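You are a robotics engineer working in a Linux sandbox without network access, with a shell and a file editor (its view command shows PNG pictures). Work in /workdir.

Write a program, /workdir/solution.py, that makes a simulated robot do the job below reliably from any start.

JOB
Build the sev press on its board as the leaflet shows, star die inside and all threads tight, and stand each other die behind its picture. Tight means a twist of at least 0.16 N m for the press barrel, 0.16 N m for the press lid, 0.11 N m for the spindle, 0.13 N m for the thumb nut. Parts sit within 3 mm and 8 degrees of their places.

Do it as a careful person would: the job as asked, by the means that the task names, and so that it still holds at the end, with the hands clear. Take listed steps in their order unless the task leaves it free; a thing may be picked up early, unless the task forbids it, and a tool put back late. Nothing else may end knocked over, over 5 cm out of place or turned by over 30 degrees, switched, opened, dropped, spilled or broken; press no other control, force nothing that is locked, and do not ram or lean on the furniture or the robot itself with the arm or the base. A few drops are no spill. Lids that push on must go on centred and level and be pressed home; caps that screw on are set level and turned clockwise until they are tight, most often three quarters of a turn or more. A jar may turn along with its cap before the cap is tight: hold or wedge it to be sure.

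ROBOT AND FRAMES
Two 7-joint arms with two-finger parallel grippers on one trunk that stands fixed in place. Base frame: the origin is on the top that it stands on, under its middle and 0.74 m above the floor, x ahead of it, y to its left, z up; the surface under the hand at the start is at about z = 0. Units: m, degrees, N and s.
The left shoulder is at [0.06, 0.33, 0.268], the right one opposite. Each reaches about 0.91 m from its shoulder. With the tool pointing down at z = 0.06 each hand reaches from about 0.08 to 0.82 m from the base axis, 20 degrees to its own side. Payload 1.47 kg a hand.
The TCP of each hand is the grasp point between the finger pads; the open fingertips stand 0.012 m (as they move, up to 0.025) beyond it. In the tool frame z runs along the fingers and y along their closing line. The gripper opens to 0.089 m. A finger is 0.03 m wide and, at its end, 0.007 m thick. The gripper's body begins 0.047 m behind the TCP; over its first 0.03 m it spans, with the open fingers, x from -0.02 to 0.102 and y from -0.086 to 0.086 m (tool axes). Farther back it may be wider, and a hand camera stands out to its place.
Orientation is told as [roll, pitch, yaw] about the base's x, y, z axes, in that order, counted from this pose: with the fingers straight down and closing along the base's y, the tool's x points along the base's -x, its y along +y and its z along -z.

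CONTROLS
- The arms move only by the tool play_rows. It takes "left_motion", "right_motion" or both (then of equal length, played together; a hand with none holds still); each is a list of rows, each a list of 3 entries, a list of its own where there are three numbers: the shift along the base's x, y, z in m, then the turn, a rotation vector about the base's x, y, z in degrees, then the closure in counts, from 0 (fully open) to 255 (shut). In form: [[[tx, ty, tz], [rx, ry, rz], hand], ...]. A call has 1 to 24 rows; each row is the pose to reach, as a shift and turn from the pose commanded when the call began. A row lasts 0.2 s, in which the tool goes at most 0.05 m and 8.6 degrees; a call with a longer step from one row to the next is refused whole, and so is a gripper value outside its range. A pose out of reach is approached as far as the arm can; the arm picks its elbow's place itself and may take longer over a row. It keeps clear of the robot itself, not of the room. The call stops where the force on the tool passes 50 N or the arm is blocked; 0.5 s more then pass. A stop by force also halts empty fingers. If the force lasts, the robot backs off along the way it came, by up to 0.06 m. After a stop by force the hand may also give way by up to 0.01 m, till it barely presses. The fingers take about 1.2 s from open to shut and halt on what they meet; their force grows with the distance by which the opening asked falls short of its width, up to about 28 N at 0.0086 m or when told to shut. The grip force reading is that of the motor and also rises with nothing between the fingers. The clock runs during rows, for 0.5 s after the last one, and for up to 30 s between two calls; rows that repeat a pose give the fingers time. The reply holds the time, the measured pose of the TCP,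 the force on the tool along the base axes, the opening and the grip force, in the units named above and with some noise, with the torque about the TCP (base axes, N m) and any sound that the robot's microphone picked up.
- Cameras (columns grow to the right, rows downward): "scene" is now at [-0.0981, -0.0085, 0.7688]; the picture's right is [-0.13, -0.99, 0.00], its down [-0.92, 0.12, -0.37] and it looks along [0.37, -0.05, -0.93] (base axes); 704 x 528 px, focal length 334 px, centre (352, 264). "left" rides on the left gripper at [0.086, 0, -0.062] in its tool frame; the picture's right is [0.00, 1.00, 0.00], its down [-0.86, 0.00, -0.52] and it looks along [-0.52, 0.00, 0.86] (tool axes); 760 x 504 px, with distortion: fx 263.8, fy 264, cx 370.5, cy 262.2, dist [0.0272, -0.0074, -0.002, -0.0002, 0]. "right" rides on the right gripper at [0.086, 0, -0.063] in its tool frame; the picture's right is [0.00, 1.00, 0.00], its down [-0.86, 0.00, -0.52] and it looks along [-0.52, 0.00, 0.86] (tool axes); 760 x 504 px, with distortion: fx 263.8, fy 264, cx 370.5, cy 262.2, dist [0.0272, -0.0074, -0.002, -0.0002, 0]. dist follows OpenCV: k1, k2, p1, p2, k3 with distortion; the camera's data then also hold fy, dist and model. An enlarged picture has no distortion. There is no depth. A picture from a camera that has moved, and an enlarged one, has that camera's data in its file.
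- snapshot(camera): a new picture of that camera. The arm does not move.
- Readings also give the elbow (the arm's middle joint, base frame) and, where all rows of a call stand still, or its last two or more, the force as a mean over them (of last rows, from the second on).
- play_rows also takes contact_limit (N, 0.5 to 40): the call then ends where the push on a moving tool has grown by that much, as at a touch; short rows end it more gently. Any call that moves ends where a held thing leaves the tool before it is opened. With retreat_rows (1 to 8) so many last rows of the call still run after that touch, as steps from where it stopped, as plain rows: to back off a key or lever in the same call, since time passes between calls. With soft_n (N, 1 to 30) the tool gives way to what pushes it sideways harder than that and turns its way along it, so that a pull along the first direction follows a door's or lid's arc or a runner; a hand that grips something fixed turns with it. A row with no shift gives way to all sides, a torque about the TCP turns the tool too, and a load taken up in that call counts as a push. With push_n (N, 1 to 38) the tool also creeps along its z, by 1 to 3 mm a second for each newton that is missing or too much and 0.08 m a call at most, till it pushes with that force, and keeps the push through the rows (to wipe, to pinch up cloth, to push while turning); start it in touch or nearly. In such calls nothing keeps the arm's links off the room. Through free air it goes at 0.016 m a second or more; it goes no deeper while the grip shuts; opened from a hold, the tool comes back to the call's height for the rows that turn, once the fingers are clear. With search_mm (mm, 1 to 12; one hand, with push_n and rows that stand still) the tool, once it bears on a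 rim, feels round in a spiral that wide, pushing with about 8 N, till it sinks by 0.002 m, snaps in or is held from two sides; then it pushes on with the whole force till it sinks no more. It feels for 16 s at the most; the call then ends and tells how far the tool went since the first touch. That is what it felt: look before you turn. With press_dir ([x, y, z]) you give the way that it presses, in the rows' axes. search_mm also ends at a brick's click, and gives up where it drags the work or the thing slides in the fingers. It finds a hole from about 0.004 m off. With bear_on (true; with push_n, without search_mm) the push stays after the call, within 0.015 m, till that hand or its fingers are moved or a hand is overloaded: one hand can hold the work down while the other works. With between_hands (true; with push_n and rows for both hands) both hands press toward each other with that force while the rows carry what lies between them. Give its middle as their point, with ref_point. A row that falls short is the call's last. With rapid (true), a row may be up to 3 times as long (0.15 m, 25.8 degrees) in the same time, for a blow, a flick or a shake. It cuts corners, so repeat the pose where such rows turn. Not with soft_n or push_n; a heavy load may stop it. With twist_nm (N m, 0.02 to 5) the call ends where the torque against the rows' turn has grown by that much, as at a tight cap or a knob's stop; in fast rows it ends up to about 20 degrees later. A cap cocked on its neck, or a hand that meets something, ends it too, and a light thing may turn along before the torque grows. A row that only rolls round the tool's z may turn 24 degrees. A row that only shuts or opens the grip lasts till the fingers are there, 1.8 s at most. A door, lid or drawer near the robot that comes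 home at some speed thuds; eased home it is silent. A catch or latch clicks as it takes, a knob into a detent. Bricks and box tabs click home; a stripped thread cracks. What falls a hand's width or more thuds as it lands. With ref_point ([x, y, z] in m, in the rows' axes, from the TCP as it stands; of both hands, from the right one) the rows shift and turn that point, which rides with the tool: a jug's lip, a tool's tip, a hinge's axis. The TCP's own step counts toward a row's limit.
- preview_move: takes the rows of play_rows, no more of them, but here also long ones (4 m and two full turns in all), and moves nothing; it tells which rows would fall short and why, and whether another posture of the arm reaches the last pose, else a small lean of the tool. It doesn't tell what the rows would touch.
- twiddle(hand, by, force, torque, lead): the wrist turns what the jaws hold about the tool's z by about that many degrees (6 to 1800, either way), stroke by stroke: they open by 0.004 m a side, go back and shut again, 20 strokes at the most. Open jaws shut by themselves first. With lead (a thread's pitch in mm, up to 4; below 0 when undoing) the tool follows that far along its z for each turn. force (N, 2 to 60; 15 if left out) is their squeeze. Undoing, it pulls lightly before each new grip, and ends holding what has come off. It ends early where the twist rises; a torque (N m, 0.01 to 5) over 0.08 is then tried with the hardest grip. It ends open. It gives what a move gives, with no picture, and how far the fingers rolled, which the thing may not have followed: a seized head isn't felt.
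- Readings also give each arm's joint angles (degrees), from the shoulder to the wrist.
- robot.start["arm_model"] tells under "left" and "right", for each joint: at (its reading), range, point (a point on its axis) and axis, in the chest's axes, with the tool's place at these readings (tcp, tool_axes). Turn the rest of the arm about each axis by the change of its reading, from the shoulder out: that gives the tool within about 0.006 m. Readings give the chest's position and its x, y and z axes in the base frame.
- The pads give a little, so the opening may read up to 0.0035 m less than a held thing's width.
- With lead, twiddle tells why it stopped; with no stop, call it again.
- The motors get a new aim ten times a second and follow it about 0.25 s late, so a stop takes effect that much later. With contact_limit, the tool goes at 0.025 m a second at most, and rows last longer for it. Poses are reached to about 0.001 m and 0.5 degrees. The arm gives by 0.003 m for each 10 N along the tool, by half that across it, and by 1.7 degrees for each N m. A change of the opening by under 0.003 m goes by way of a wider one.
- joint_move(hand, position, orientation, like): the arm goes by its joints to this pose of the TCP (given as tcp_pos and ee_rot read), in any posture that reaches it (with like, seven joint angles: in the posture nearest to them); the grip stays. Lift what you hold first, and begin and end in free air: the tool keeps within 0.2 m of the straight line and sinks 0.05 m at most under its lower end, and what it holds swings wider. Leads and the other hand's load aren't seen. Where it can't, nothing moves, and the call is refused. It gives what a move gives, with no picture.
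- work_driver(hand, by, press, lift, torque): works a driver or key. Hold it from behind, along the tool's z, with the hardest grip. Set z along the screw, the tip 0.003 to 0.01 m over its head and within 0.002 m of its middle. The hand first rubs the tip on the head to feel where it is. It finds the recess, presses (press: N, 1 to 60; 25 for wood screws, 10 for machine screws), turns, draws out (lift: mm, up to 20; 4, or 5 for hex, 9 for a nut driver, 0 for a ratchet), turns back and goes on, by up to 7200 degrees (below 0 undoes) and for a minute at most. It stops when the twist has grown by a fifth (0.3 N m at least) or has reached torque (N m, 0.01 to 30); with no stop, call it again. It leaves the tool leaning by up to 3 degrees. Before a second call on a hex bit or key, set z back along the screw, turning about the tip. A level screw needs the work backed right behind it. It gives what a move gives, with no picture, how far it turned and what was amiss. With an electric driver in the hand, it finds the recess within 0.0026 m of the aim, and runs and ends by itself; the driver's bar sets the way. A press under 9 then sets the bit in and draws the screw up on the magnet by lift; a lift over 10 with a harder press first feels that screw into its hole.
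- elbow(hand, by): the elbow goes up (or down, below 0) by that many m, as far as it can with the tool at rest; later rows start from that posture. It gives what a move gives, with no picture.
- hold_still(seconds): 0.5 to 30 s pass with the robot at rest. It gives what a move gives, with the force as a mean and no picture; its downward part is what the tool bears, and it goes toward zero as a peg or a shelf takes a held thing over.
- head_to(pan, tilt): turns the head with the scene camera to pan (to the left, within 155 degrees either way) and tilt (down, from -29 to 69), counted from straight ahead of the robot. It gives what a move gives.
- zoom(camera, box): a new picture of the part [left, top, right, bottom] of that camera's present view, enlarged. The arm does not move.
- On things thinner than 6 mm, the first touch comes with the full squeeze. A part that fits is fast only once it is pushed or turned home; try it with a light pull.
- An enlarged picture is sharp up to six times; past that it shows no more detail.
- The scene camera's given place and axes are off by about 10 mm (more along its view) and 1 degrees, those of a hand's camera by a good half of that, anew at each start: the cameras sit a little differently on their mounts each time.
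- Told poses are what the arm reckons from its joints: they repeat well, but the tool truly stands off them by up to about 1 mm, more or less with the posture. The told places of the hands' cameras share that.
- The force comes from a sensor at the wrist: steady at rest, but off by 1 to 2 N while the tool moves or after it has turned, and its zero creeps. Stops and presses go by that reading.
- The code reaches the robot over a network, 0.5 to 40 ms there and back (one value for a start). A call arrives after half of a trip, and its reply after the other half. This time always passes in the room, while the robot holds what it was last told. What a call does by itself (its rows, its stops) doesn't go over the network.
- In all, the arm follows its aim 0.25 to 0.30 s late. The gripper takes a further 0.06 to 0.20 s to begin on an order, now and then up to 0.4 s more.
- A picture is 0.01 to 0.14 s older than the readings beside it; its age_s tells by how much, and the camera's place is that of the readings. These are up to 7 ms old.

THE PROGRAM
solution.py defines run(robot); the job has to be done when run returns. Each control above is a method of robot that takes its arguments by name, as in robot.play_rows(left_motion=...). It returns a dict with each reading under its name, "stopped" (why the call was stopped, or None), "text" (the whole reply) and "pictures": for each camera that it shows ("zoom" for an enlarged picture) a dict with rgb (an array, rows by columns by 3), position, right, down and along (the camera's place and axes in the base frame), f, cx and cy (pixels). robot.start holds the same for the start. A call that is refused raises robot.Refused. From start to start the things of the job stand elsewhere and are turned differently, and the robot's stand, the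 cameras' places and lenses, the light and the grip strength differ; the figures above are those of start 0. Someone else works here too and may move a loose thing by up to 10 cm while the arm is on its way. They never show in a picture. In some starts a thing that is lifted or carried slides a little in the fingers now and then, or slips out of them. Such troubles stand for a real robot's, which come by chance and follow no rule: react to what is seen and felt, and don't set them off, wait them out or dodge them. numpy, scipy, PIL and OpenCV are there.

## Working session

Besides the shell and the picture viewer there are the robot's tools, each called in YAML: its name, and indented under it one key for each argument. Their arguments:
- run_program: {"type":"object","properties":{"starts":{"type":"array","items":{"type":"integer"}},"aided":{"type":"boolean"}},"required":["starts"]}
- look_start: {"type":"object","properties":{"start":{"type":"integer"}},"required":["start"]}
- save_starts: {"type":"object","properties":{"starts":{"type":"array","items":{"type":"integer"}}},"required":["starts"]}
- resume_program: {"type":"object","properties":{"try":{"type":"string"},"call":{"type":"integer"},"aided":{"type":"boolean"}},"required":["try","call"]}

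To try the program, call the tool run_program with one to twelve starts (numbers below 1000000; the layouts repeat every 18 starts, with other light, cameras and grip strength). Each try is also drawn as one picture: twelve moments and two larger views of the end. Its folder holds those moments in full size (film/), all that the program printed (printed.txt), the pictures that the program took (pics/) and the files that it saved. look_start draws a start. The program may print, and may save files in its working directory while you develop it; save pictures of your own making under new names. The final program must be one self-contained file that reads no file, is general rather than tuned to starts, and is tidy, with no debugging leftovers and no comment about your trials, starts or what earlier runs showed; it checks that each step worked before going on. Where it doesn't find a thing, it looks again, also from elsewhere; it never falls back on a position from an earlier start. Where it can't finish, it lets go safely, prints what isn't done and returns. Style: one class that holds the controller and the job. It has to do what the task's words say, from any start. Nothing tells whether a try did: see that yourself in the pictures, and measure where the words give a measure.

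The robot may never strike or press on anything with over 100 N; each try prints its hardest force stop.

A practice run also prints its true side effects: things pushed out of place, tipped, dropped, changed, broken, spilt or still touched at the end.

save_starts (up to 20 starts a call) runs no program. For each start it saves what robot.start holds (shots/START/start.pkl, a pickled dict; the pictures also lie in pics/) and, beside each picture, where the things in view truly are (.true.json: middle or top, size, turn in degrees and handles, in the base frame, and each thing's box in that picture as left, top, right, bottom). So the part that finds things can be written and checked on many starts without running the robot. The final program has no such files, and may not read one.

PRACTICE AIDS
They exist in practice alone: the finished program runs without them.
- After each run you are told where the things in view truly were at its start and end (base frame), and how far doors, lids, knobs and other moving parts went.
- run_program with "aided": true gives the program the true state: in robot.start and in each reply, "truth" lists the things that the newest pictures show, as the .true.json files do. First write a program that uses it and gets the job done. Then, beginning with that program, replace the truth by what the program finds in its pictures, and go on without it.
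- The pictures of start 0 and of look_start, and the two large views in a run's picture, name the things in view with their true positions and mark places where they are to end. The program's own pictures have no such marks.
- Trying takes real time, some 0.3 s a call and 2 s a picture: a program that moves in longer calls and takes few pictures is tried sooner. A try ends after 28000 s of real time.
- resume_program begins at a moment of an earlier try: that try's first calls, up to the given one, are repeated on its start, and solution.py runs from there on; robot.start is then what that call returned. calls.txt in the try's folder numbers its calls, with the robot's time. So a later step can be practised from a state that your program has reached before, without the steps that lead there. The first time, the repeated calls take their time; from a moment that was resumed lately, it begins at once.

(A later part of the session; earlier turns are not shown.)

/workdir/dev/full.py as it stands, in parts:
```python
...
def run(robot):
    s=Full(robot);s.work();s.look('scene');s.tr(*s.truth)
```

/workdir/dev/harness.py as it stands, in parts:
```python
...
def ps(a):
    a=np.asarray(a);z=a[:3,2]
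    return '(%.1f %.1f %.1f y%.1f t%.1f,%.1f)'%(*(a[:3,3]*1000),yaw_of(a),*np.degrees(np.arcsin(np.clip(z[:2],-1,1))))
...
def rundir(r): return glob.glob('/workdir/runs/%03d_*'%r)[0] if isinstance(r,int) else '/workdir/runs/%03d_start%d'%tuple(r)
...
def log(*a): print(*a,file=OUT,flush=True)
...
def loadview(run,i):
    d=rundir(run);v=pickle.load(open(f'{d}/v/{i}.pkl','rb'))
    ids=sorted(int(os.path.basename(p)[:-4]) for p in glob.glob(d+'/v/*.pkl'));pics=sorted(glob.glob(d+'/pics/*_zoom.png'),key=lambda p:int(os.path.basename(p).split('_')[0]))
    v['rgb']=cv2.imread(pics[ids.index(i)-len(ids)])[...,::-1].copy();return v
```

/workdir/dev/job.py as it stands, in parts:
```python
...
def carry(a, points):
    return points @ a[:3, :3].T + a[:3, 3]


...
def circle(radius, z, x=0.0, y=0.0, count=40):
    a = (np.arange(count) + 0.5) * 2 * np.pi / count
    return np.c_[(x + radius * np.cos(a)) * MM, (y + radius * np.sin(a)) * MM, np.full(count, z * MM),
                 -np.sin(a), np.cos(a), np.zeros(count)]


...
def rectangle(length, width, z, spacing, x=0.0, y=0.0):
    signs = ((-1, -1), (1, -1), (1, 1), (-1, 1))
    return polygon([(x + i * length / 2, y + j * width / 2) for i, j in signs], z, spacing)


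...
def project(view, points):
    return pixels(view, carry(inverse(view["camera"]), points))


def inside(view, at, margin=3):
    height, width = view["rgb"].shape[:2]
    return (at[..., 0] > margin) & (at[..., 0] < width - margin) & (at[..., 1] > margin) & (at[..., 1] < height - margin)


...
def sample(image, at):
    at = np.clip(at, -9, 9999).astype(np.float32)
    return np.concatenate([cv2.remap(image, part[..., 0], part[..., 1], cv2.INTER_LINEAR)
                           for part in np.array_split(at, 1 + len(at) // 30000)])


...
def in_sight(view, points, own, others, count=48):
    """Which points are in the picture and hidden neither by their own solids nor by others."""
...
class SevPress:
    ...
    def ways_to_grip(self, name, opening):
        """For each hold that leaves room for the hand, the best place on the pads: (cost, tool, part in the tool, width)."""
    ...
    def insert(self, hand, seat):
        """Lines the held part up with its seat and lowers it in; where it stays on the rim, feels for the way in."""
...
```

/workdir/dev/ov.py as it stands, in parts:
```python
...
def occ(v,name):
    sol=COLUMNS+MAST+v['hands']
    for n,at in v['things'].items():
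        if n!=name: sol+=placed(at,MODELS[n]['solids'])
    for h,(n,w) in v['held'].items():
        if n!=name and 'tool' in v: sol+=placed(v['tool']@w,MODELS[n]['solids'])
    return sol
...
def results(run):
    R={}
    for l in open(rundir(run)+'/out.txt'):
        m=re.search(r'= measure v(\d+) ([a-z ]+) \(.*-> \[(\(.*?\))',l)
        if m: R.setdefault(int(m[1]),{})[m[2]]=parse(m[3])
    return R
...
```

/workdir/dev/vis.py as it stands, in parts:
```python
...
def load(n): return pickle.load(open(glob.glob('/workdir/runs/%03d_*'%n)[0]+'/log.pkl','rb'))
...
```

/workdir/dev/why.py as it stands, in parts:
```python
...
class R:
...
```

View /workdir/pics/o.png

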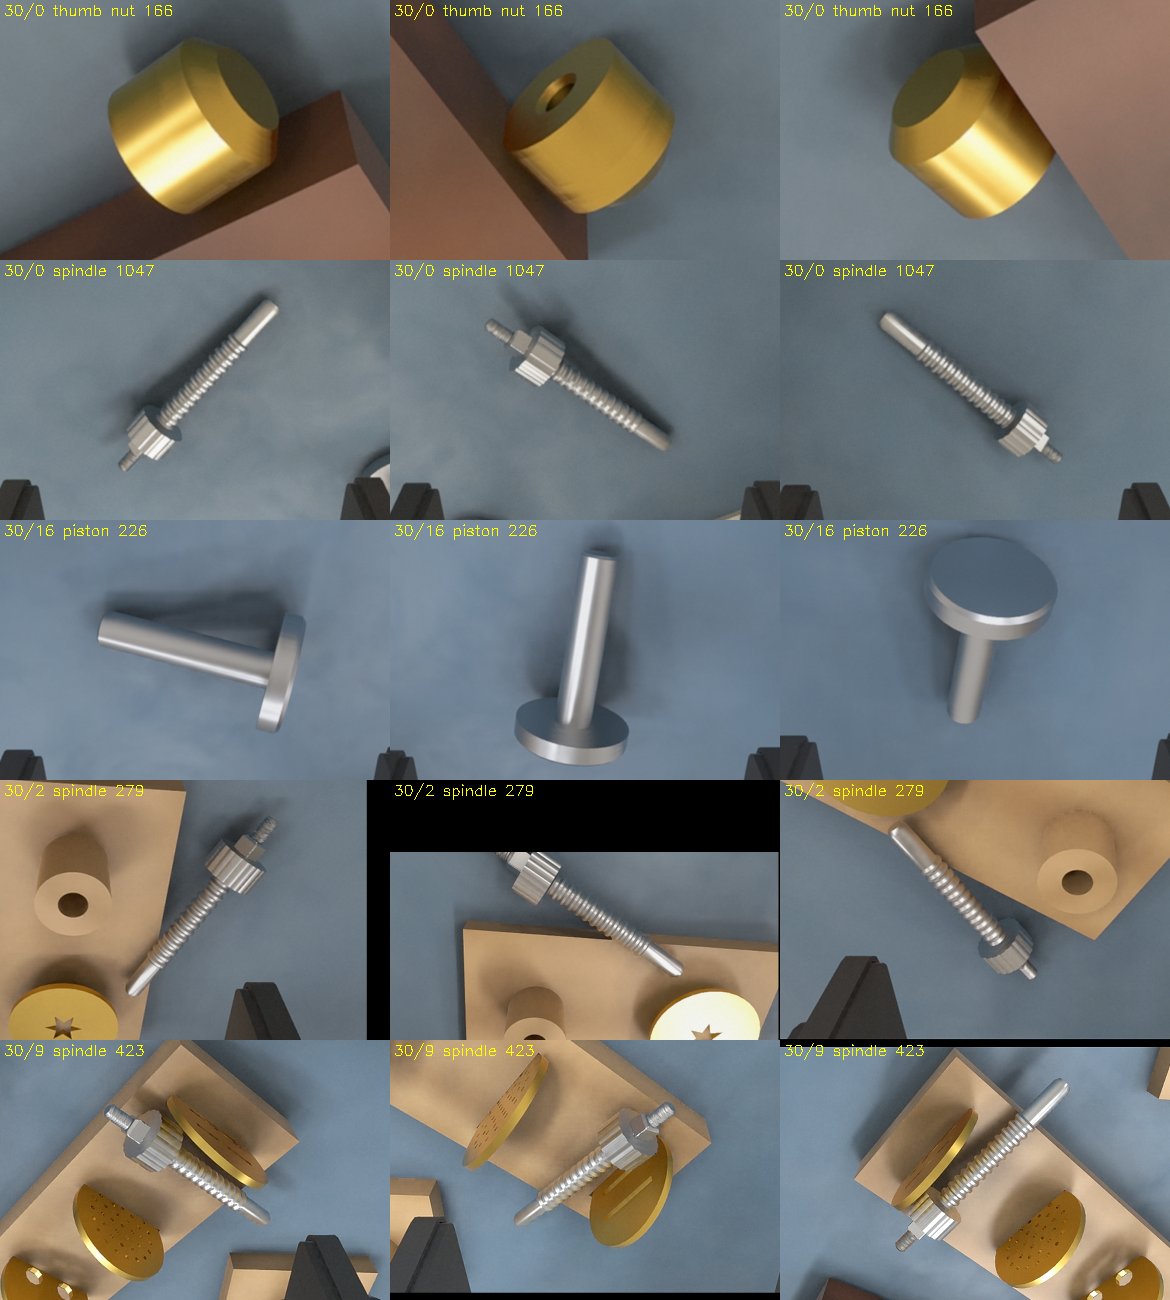

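```bash
cd /workdir; f=runs/030_start2/out.txt; awk '/#9[0-9] /,/CHECKPOINT 148/' $f | grep -v "= measure\|^ *[<>] \(fetch\|let_go\)" | sed 's/ Tz[-0-9.]*//; s/ q\[.*\]//' | cut -c1-170 | grep -A6 "pick_up\|close_in\|set_down\|FOUND\|TROUBLE" | head -70; grep -A3 "FAILED" runs/030_start*/out.txt | cut -c1-220 | grep -v "^--" | head -30
```

```text
FOUND cross handle err [-0.8 -0.8  0.3] tilt 90 true 90 z11 
 > pick_up cross handle
  #95 t184.5 play_ l2  p[317.5, 204.6, 143.3] r[-0.2, -0.2, -120.1] F[0.04, -0.07, -0.52] w39.6/0.0
  #97 t187.5 play_ l12  p[330.3, 190.4, 108.6] r[-0.1, -15.0, -171.9] F[0.68, -0.06, -0.52] w39.6/0.0
  > close_in left cross handle (-0.0 8.0 20.8 y-180.0 t0.0,-90.0) 7.7
  #99 t191.5 play_ l19 {'contact_limit': 6} p[311.4, 187.1, 39.1] r[-0.1, -15.1, -171.8] F[-0.2, 1.3, 0.9] w39.6/0.0 stopped in row 17 (left hand): the force on the tool 
TROUBLE cross handle LookupError('the fingers met something at the cross handle')
CHECKPOINT 99 trouble real 270
  #100 t192.9 play_ l2  p[311.3, 187.3, 38.9] r[-0.2, -15.1, -171.9] F[-0.32, 2.23, 0.08] w51.1/0.1
  #101 t194.4 play_ l5  p[327.1, 189.0, 96.8] r[-0.1, -15.1, -171.8] F[-0.38, 0.13, 0.61] w51.4/0.0
 > hunt cross handle
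  #102 t195.8 play_ l2  p[327.1, 189.0, 96.8] r[-0.1, -15.1, -171.9] F[-0.17, 0.21, 0.38] w69.6/0.0
  #104 t199.4 play_ l15  p[321.0, 175.5, 219.7] r[0.1, 0.1, 149.9] F[-0.29, -0.05, 0.19] w69.6/0.2
--
FOUND cross handle err [-0.5 -0.7  0. ] tilt 90 true 90 z11 
 > pick_up cross handle
  #116 t234.6 play_ l2  p[319.0, 204.0, 142.7] r[0.0, 0.0, -120.0] F[-0.37, 0.07, -0.03] w39.6/0.0
  #118 t237.6 play_ l12  p[339.9, 190.1, 106.2] r[0.0, -15.0, -171.7] F[0.3, -0.04, -0.53] w39.6/0.1
  > close_in left cross handle (-9.0 8.0 20.8 y-180.0 t0.0,-90.0) 7.7
  #120 t242.3 play_ l20 {'contact_limit': 6} p[316.8, 188.0, 29.1] r[0.0, -15.0, -171.7] F[-0.18, -0.08, 0.1] w39.6/0.1
  #121 t244.1 play_ l2  p[316.9, 188.0, 29.1] r[0.0, -15.0, -171.7] F[-0.23, -0.01, 0.36] w8.1/28.2
  #122 t246.2 play_ l8  p[316.9, 187.5, 58.9] r[0.0, -14.9, -171.7] F[-0.06, -0.03, -0.46] w8.1/27.7
  > check_hold left
    TRUTH cross handle (306.6 177.1 42.6 y-171.7 t-8.3,81.7) {'centre': [0.305, 0.186, 0.041], 'yaw': 8.0, 'tilt': 90, 'foot_top_z': [0.03, 0.052]}
 < pick_up left
 > set_down left
  #125 t250.2 play_ l12  p[401.2, 240.3, 76.6] r[-45.2, 0.0, 180.0] F[-0.69, 0.35, -0.69] w8.1/27.3
  #126 t252.8 play_ l12 {'contact_limit': 3} p[400.0, 240.3, 38.0] r[-44.8, -0.3, 180.0] F[-0.17, -0.26, 3.57] w8.1/27.4 stopped in row 11 (left hand): the force on the t
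  #127 t254.0 play_ l2  p[400.0, 240.3, 38.0] r[-44.8, -0.3, 180.0] F[0.37, 0.02, 0.11] w19.6/0.0
  #128 t256.8 play_ l11  p[399.9, 190.9, 87.5] r[-44.8, -0.3, 180.0] F[0.36, -0.17, 0.12] w19.6/0.0
 > hunt cross handle
  #129 t258.6 play_ l2  p[400.0, 190.9, 88.3] r[-44.8, -0.3, 180.0] F[0.21, 0.01, 0.12] w69.2/0.1
--
FOUND cross handle err [-0.2  0.7 -0.3] tilt 90 true 90 z11 
 > pick_up cross handle
  #143 t298.7 play_ l2  p[399.1, 290.0, 143.4] r[0.2, -0.1, -90.1] F[0.66, -0.18, -0.31] w39.2/0.1
  #145 t302.5 play_ l16  p[397.0, 270.5, 108.9] r[0.3, 0.1, 169.5] F[1.17, 0.02, -0.42] w39.2/0.1
  > close_in left cross handle (0.0 -8.0 17.8 y180.0 t0.0,90.0) 7.7
  #147 t307.2 play_ l20 {'contact_limit': 6} p[396.2, 269.3, 28.7] r[0.3, 0.1, 169.5] F[0.02, -0.23, 0.06] w39.2/0.1
  #148 t308.8 play_ l2  p[396.2, 269.3, 28.7] r[0.3, 0.1, 169.5] F[-0.1, -0.16, 0.13] w0.0/20.4
TROUBLE cross handle LookupError('the fingers missed the cross handle')
CHECKPOINT 148 trouble real 389
runs/030_start0/out.txt:RESULT thumb nut FAILED the thumb nut isn't where it was
runs/030_start0/out.txt-CHECKPOINT 865 failed real 1109
runs/030_start0/out.txt-    TRUTH thumb nut None {'centre': [0.234, 0.049, 0.012], 'yaw': 103.0, 'tilt': 87, 'foot_top_z': [-0.005, 0.03]}
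runs/030_start0/out.txt-> let_go
runs/030_start0/out.txt:RESULT spindle FAILED the left arm was stopped on its way: stopped in row 13 (left hand): the force on the tool passed its limit at 50 N (the readings are from after the stop); the commanded pose 
runs/030_start0/out.txt-CHECKPOINT 1071 failed real 1415
runs/030_start0/out.txt-    TRUTH spindle None {'centre': [0.52, 0.162, 0.009], 'yaw': 25.0, 'tilt': 85, 'foot_top_z': [-0.011, 0.029]}
runs/030_start0/out.txt-> let_go
runs/030_start16/out.txt:RESULT fine die FAILED can't get at the fine die
runs/030_start16/out.txt-CHECKPOINT 472 failed real 788
runs/030_start16/out.txt-    TRUTH fine die (424.7 -320.9 19.5 y60.0 t0.0,0.0) {'centre': [0.424, -0.322, 0.02], 'yaw': -62.0, 'tilt': 90, 'foot_top_z': [0.018, 0.021]}
runs/030_start16/out.txt-> let_go
runs/030_start2/out.txt:RESULT cross handle FAILED can't get at the cross handle
runs/030_start2/out.txt-CHECKPOINT 164 failed real 453
runs/030_start2/out.txt-    TRUTH cross handle (303.6 295.4 10.9 y169.4 t-10.6,-79.4) {'centre': [0.302, 0.288, 0.011], 'yaw': -11.0, 'tilt': 90, 'foot_top_z': [0.0, 0.022]}
runs/030_start2/out.txt-> let_go
runs/030_start2/out.txt:RESULT spindle FAILED can't get at the spindle
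runs/030_start2/out.txt-CHECKPOINT 317 failed real 705
runs/030_start2/out.txt-    TRUTH spindle (275.8 -391.9 17.5 y-174.1 t55.7,-34.0) {'centre': [0.318, -0.42, 0.014], 'yaw': 55.0, 'tilt': 96, 'foot_top_z': [-0.006, 0.034]}
runs/030_start2/out.txt-> let_go
runs/030_start2/out.txt:RESULT thumb nut FAILED the right arm fell short
runs/030_start2/out.txt-CHECKPOINT 344 failed real 728
runs/030_start2/out.txt-    TRUTH thumb nut (268.3 258.4 77.2 y-20.7 t-22.3,-10.1) {'centre': [0.266, 0.257, 0.086], 'yaw': 153.0, 'tilt': 25, 'foot_top_z': [0.07, 0.102]}
runs/030_start2/out.txt-> let_go
runs/030_start5/out.txt:RESULT spindle FAILED the right arm fell short
runs/030_start5/out.txt-CHECKPOINT 326 failed real 567
runs/030_start5/out.txt-    TRUTH spindle None {'centre': [0.619, -0.457, 0.012], 'yaw': 87.0, 'tilt': 85, 'foot_top_z': [-0.008, 0.032]}
runs/030_start5/out.txt-> let_go
runs/030_start5/out.txt:RESULT thumb nut FAILED the right arm fell short
runs/030_start5/out.txt-CHECKPOINT 356 failed real 580
```

```bash
cd /workdir; f=runs/032_start39/out.txt; grep -n "REFUSED" -B7 $f | cut -c1-250 | sed 's/ F\[[^]]*\]//; s/ Tz[-0-9.]*//' | head -50; cat dev/fake.py
```

```text
642-    > on_table [ 0.4498 -0.2755  0.015 ]
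643-    < on_table True
644-    > on_table [ 0.456  -0.2719  0.015 ]
645-    < on_table True
646-   < examine [0.2422 (441.5 -271.1 25.0 y62.1 t71.9,-3.3)]
647-   > examine star die [-0.0202 -0.3201  0.015 ]
648-  #329 t536.0 play_ r4  p[468.8, -271.7, 349.3] r[-0.1, 0.0, 180.0] w69.5/0.2 q[2, -13, 5, 110, 1, 82, 7]
649:  #330 joint_move REFUSED it found no way there; nothing moved
650:  #331 joint_move REFUSED it found no way there; nothing moved
651:  #332 joint_move REFUSED it found no way there; nothing moved
652:  #333 joint_move REFUSED it found no way there; nothing moved
653-  #334 t547.4 joint r  p[-235.5, -312.3, 350.3] r[0.1, -0.1, 0.0] w69.5/0.1 q[89, -24, 64, 105, -159, -87, 150]
654-  #336 t551.6 play_ r16  p[-110.5, -320.0, 105.3] r[-0.3, 0.1, 0.0] w69.5/0.0 q[117, -27, 44, 159, -153, -45, 138]
655-  #339 t556.2 play_ r9  p[-189.8, -314.7, 350.3] r[0.0, 0.2, -0.1] w69.5/0.1 q[102, -30, 47, 114, -158, -87, 144]
656:  #340 joint_move REFUSED it found no way there; nothing moved
--
778-Refused: it found no way there; nothing moved
779-
780-CHECKPOINT 342 failed real 546
781-PRINT Stopped: it found no way there; nothing moved.
782-> let_go
783:  #343 joint_move REFUSED it found no way there; nothing moved
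"""kinematic dry run of the recovery planners on random fallen poses"""
import sys;sys.path.insert(0,'/workdir/dev')
from why import *
import multiprocessing as mp,warnings;warnings.simplefilter('ignore')
class F(SevPress):
    def setq(s,h,q):
        t=arm_chain(s.arms[h],q)[0];s.readings[h+'_joint angles']=list(q);s.readings[h+'_tcp_pos']=t[:3,3];s.readings[h+'_ee_rot']=Rotation.from_matrix((t@turn('y',180))[:3,:3]).as_euler('xyz',degrees=True);s.aim[h]=t
    def play(s,h,poses,**o):
        q=s.angles(h)
        for p in poses[::2]+poses[-1:]:
            q=arm_solve(s.arms[h],p,q)
            if q is None: raise LookupError('short')
        s.setq(h,q);s.aim[h]=poses[-1]
        s.readings[h+'_grip_width']=s.width[h] if s.closure[h]==SHUT else 0.0893*(1-s.closure[h]/SHUT)
    def swing(s,h,q): s.setq(h,q)
    def in_reach(s,h,w): return s.follow(h,s.angles(h),w) is not None
    def locate(s,*a): return True
    def check_hold(s,h): pass
def lying(s,name,rng,kind):
    sh=MODELS[name];home=s.things.pop(name)
    R={'side':turn('y',{'piston':103,'spindle':84}.get(name,90)),'inv':turn('x',180),'flat':np.eye(4),'edge':turn('x',90),'lean':turn('y',25)}[kind]
    if name=='die ring' and kind=='side': R=turn('x',90)
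    for _ in range(300):
        at=turn('z',rng.uniform(0,360))@R@pose(-sh['middle']);at=pose(np.r_[home[:2,3]+rng.uniform(-.08,.08,2),-carry(at,sh['skin'])[:,2].min()])@at
        if distance(s.solids(),carry(at,sh['skin'])).min()>0.003: return at
        if name in SPARE_DIES and rng.uniform()<.3:
            at=shift(z=.0181)@at
            if distance(s.solids(),carry(at,sh['skin'])).min()>0 and distance(s.solids(),at[:3,3])<0.002: return at
CASES=[('thumb nut','side'),('thumb nut','inv'),('die ring','side'),('die ring','inv'),('press lid','side'),('press lid','inv'),('press barrel','side'),('piston','side'),('spindle','side'),('cross handle','edge'),('star die','flat'),('fine die','flat'),('ribbon die','flat')]
def lean(t): return '%d/%d'%(np.degrees(np.arctan2(t[2,0],-t[2,2])),np.degrees(np.arcsin(t[2,1])))
def one(a):
    k,(name,kind)=a;rng=np.random.default_rng(k);order=list(SPARE_DIES+PRESS)
    m=mk(k,order[:order.index(name)]);s=F(R(k));s.things=m.things;s.slots=m.slots;s.built=m.built
    for h in HANDS: s.setq(h,s.parking(h)[1])
    s.things[name]=at=lying(s,name,rng,kind);t0=time.time()
    out='%2d %-12s %-4s r%3d gap%3d '%(k,name,kind,min(np.linalg.norm(from_shoulder(h,at[:3,3])) for h in HANDS)*1000,1000*distance(s.solids([name]),carry(at,MODELS[name]['skin'])).min())
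    try:
        h=s.pick_up(name);w=s.held[h][1];c=carry(w,HOLDS[name][0].spot[:3,3])*1000
        out+='%s lean %s x%.0f d%.1f %.0fs '%(h[0],lean(s.aim[h]),c[0],finger_tip(s.width[h])*1000-c[2],time.time()-t0)
        if s.outlook(name,w,s.width[h]*1000)[1]: g=s.hand_over(h);out+='-> %s %s'%(ps(s.aim[g]),s.angles(h).round())
        elif name!='star die' or w[2,2]>-.997:
            s.set_down(h);p=s.aim[h]@shift(z=.07)@w;out+='-> lean %s tilt %.0f drop %.0f'%(lean(s.aim[h]),angle_between(p[:3,2],UP),1+1000*carry(p,MODELS[name]['skin'])[:,2].min())
    except (RuntimeError,LookupError) as e: out+='FAIL '+str(e)
    return out+' %.0fs'%(time.time()-t0)
if __name__=='__main__':
    jobs=[(k,c) for c in CASES for k in eval(sys.argv[1]) if len(sys.argv)<4 or any(a in ' '.join(c) for a in sys.argv[3:])]
    with mp.Pool(2) as p: rs=p.map(one,jobs,1)
    for r in rs:
        if sys.argv[2]=='all' or 'FAIL' in r: print(r)
    print(len(rs),'cases; longest',max(int(r.split()[-1][:-1]) for r in rs))
```

```bash
cd /workdir; f=runs/030_start5/out.txt; awk '/#29[5-9] /,/#306 /' $f | cut -c1-330 | sed 's/ F\[[^]]*\]//; s/ Tz[-0-9.]*//' | head -24; cat dev/why.py; cat > dev/cp.py <<'E'
import sys;sys.path.insert(0,'/workdir/dev')
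from fake import *
def state(run,n,cls=F):
    s=cls(R(run[1]%18));d=pickle.load(open(rundir(run)+'/cp_%d.pkl'%n,'rb'));s.table=np.array([[-.15,-.7],[.75,.6]]);s.__dict__.update(d);return s
E
cd dev; python3 - <<'E'
from cp import *
s=state((30,16),472);n='fine die';print({k:ps(v) for k,v in s.things.items() if 'die' in k})
for op in (.0688,.0588):
    for c,t,w,_ in s.ways_to_grip(n,op): print(op,round(c,1),ps(t))
E
```

```text
  #295 t516.7 play_ r15  p[192.7, -402.5, 129.8] r[0.0, 0.1, 60.0] w70.0/0.0 q[10, -29, -26, 159, 163, -49, -62]
  #297 preview right hand would fall short: row 1 (row 1: the arm would meet the robot's body; short by 0.021 m and 0.0 degrees; another posture 
  #298 preview right hand would fall short: row 1 (row 1: the arm would meet the robot's body; short by 0.021 m and 0.0 degrees; another posture 
  #299 preview right hand would fall short: row 1 (row 1: the arm would meet the robot's body; short by 0.021 m and 0.0 degrees; another posture 
  #300 preview right hand would fall short: row 1 (row 1: the arm would meet the robot's body; short by 0.021 m and 0.0 degrees; another posture 
  #301 t518.5 play_ r9  p[192.8, -402.0, 179.7] r[0.0, 0.1, 60.0] w70.0/0.1 q[9, -35, -23, 154, 165, -59, -63] right hand out of reach, approached as far as the arm can: row 2 (row 2: the arm would meet the robot's body; short by 0.021 m and 0.0 degrees)
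TROUBLE spindle LookupError('the right arm fell short')
CHECKPOINT 301 trouble real 556
> let_go
  #302 t519.9 play_ r2  p[193.5, -402.3, 178.8] r[-0.1, 0.1, 60.0] w81.2/0.1 q[9, -35, -23, 154, 165, -59, -63]
  #303 t521.4 play_ r5  p[192.4, -402.7, 180.0] r[0.1, 0.0, 59.9] w82.0/0.0 q[46, -52, -40, 157, 147, -71, -30] stops so far: 1 stopped in row 1 (right hand): the arm was blocked (arm near the robot's body); the commanded pose is now the measured one
> fetch spindle
 > hunt spindle
  #304 preview right hand would fall short: row 1 (row 1: the arm would meet the robot's body; short by 0.019 m and 0.0 degrees; another posture 
  #305 preview right hand would fall short: row 1 (row 1: the arm would meet the robot's body; short by 0.019 m and 0.0 degrees; another posture 
  #306 preview right hand would fall short: row 1 (row 1: the arm would meet the robot's body; short by 0.019 m and 0.0 degrees; another posture 
import sys;sys.path.insert(0,'/workdir/dev')
from harness import *
from layouts import layout
class R:
    Refused=Exception
    def __init__(s,k): s.start=pickle.load(open(f'/workdir/shots/{k}/start.pkl','rb'))
def mk(k,done=()):
    s=SevPress(R(k));s.things=layout(k);s.slots=dict(zip(SPARE_DIES,SLOTS))
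    for n in done:
        s.origin=s.things[n];s.things[n]=s.things[SEATS[n].mate]@s.seats(n)[0][0];s.built.append(n)
    return s
if __name__=='__main__':
    k=int(sys.argv[1]);name=sys.argv[2];leans=eval(sys.argv[3]) if len(sys.argv)>3 else [0]
    order=list(SPARE_DIES)+list(PRESS)
    s=mk(k,order[:order.index(name)] if name not in SPARE_DIES else ())
    at=s.things[name];print(ps(at))
    for n,a in s.things.items():
        d=np.linalg.norm(a[:2,3]-at[:2,3])
        if d<0.2: print('  ',n,ps(a),round(d*1000))
    for hand in HANDS:
      if np.linalg.norm(from_shoulder(hand,at[:3,3]))>0.3: continue
      for lean in leans:
        for tool in s.grasps(name,lean):
            solids=s.solids(without=[name,'board','die holder','parts holder',*set(PRESS)&set(s.built)])
            room=s.clearance(s.hand_skin(hand,GRIPS[name].coming*MM,bare=True),[tool,shift(z=.03)@tool],solids)
            target=shift(z=max(s.headroom(name,tool)+0.03,0.14-tool[2,3]))@tool
            rs=[s.route(hand,GRIPS[name].coming*MM,*st,target,[tool]) is not None for st in (s.parking(hand),s.overhand(hand,tool,1),s.overhand(hand,tool,-1))]
            print(hand,lean,'off %.0f'%wrap(tool_yaw(tool)-easy_yaw(hand,tool[:3,3])),'room %.1f'%(room*1000),rs)
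{'die holder': '(364.4 -343.7 0.5 y9.7 t-0.1,0.1)', 'coarse die': '(275.6 -358.8 29.8 y99.7 t80.3,9.7)', 'three hole die': '(334.7 -348.7 29.9 y99.7 t80.3,9.7)', 'ribbon die': '(453.0 -328.4 30.0 y99.7 t80.3,9.7)', 'star die': '(439.7 -479.9 1.5 y-89.3 t0.0,0.0)', 'die ring': '(520.7 -560.2 0.0 y-131.6 t0.0,0.0)', 'fine die': '(424.7 -320.9 19.5 y60.0 t0.0,0.0)'}
```

```bash
cd /workdir/dev
python3 - <<'E'
from ov import *
W=[];S=[]
for d in sorted(glob.glob('/workdir/runs/028_*'))+sorted(glob.glob('/workdir/runs/030_*')):
    run=(int(d.split('/')[-1][:3]),int(d.split('start')[-1]));R=results(run);rows=[];st=[]
    for i in [i for i in R if 'board' in R[i]][7:60:6]+[i for i in R if 'piston' in R[i]][:2]:
        v=loadview(run,i);log=np.log(cv2.GaussianBlur(v['rgb'].astype(np.float32),(0,0),.8)+8);tones=np.dstack([log[...,0]-log[...,2],log[...,1]-log[...,2],log.mean(2)])
        spots=project(v,np.array([(x,y,0) for x in np.arange(0,.62,.01) for y in np.arange(-.6,.6,.01)]));spots=spots[inside(v,spots)]
        t=sample(tones,spots[None])[0] if len(spots)>50 else tones[::9,::9].reshape(-1,3);tones-=np.median(t[t[:,0]<=np.percentile(t[:,0],10)+.15],axis=0)
        n='board' if 'board' in R[i] else 'piston'
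        p=carry(R[i][n],(rectangle(246,118,24,8) if n=='board' else circle(15,8))[:,:3]);p=p[in_sight(v,p,[],occ(v,n))]
        if len(p)>10: (rows if n=='board' else st).append(np.percentile(sample(tones,project(v,p)[None])[0],[15,50],axis=0))
    rows=np.array(rows);k=rows[:,0,0].argmin()
    print(run[1],'board min warmth p15 %.2f p50 %.2f yellow %.2f light %.2f | median %.2f'%(rows[k,0,0],*rows[k,1],np.median(rows[:,1,0])),'| steel',[x[1].round(2).tolist() for x in st])
E
```

```text
18 board min warmth p15 0.37 p50 0.68 yellow 0.26 light -0.51 | median 0.77 | steel [[0.3, 0.13, 0.34], [0.3, 0.12, 0.34]]
21 board min warmth p15 0.35 p50 0.54 yellow 0.21 light -0.30 | median 0.71 | steel [[0.21, 0.06, 0.64], [0.18, 0.06, 0.68]]
22 board min warmth p15 0.52 p50 0.67 yellow 0.24 light -0.25 | median 0.75 | steel [[0.29, 0.12, 0.64], [0.28, 0.12, 0.64]]
23 board min warmth p15 0.57 p50 0.64 yellow 0.25 light -0.15 | median 0.73 | steel [[0.24, 0.1, 0.68], [0.23, 0.09, 0.68]]
24 board min warmth p15 0.43 p50 0.68 yellow 0.26 light -0.18 | median 0.72 | steel [[0.22, 0.09, 0.74], [0.17, 0.07, 0.83]]
25 board min warmth p15 0.34 p50 0.69 yellow 0.26 light -0.69 | median 0.77 | steel [[0.34, 0.16, 0.29], [0.34, 0.16, 0.32]]
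26 board min warmth p15 0.30 p50 0.65 yellow 0.25 light -0.41 | median 0.79 | steel [[0.25, 0.1, 0.67], [0.23, 0.09, 0.7]]
28 board min warmth p15 0.42 p50 0.64 yellow 0.24 light -0.18 | median 0.71 | steel [[0.32, 0.14, 0.34], [0.33, 0.14, 0.28]]
30 board min warmth p15 0.63 p50 0.70 yellow 0.28 light -0.20 | median 0.72 | steel []
31 board min warmth p15 0.65 p50 0.78 yellow 0.30 light -0.43 | median 0.79 | steel [[0.24, 0.11, 0.35], [0.22, 0.11, 0.34]]
34 board min warmth p15 0.39 p50 0.59 yellow 0.22 light -0.53 | median 0.70 | steel [[0.23, 0.11, 0.61], [0.19, 0.1, 0.63]]
35 board min warmth p15 0.33 p50 0.57 yellow 0.23 light -0.16 | median 0.71 | steel [[0.28, 0.12, 0.61], [0.29, 0.13, 0.62]]
0 board min warmth p15 0.69 p50 0.80 yellow 0.30 light -0.16 | median 0.80 | steel []
1 board min warmth p15 0.73 p50 0.85 yellow 0.33 light -0.18 | median 0.85 | steel [[0.25, 0.11, 0.39], [0.25, 0.11, 0.42]]
16 board min warmth p15 0.59 p50 0.69 yellow 0.26 light -0.15 | median 0.69 | steel [[0.3, 0.13, 0.73], [0.3, 0.13, 0.76]]
2 board min warmth p15 0.70 p50 0.80 yellow 0.30 light -0.11 | median 0.80 | steel []
5 board min warmth p15 0.56 p50 0.64 yellow 0.24 light -0.14 | median 0.64 | steel []
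9 board min warmth p15 0.59 p50 0.68 yellow 0.26 light -0.12 | median 0.68 | steel []
```

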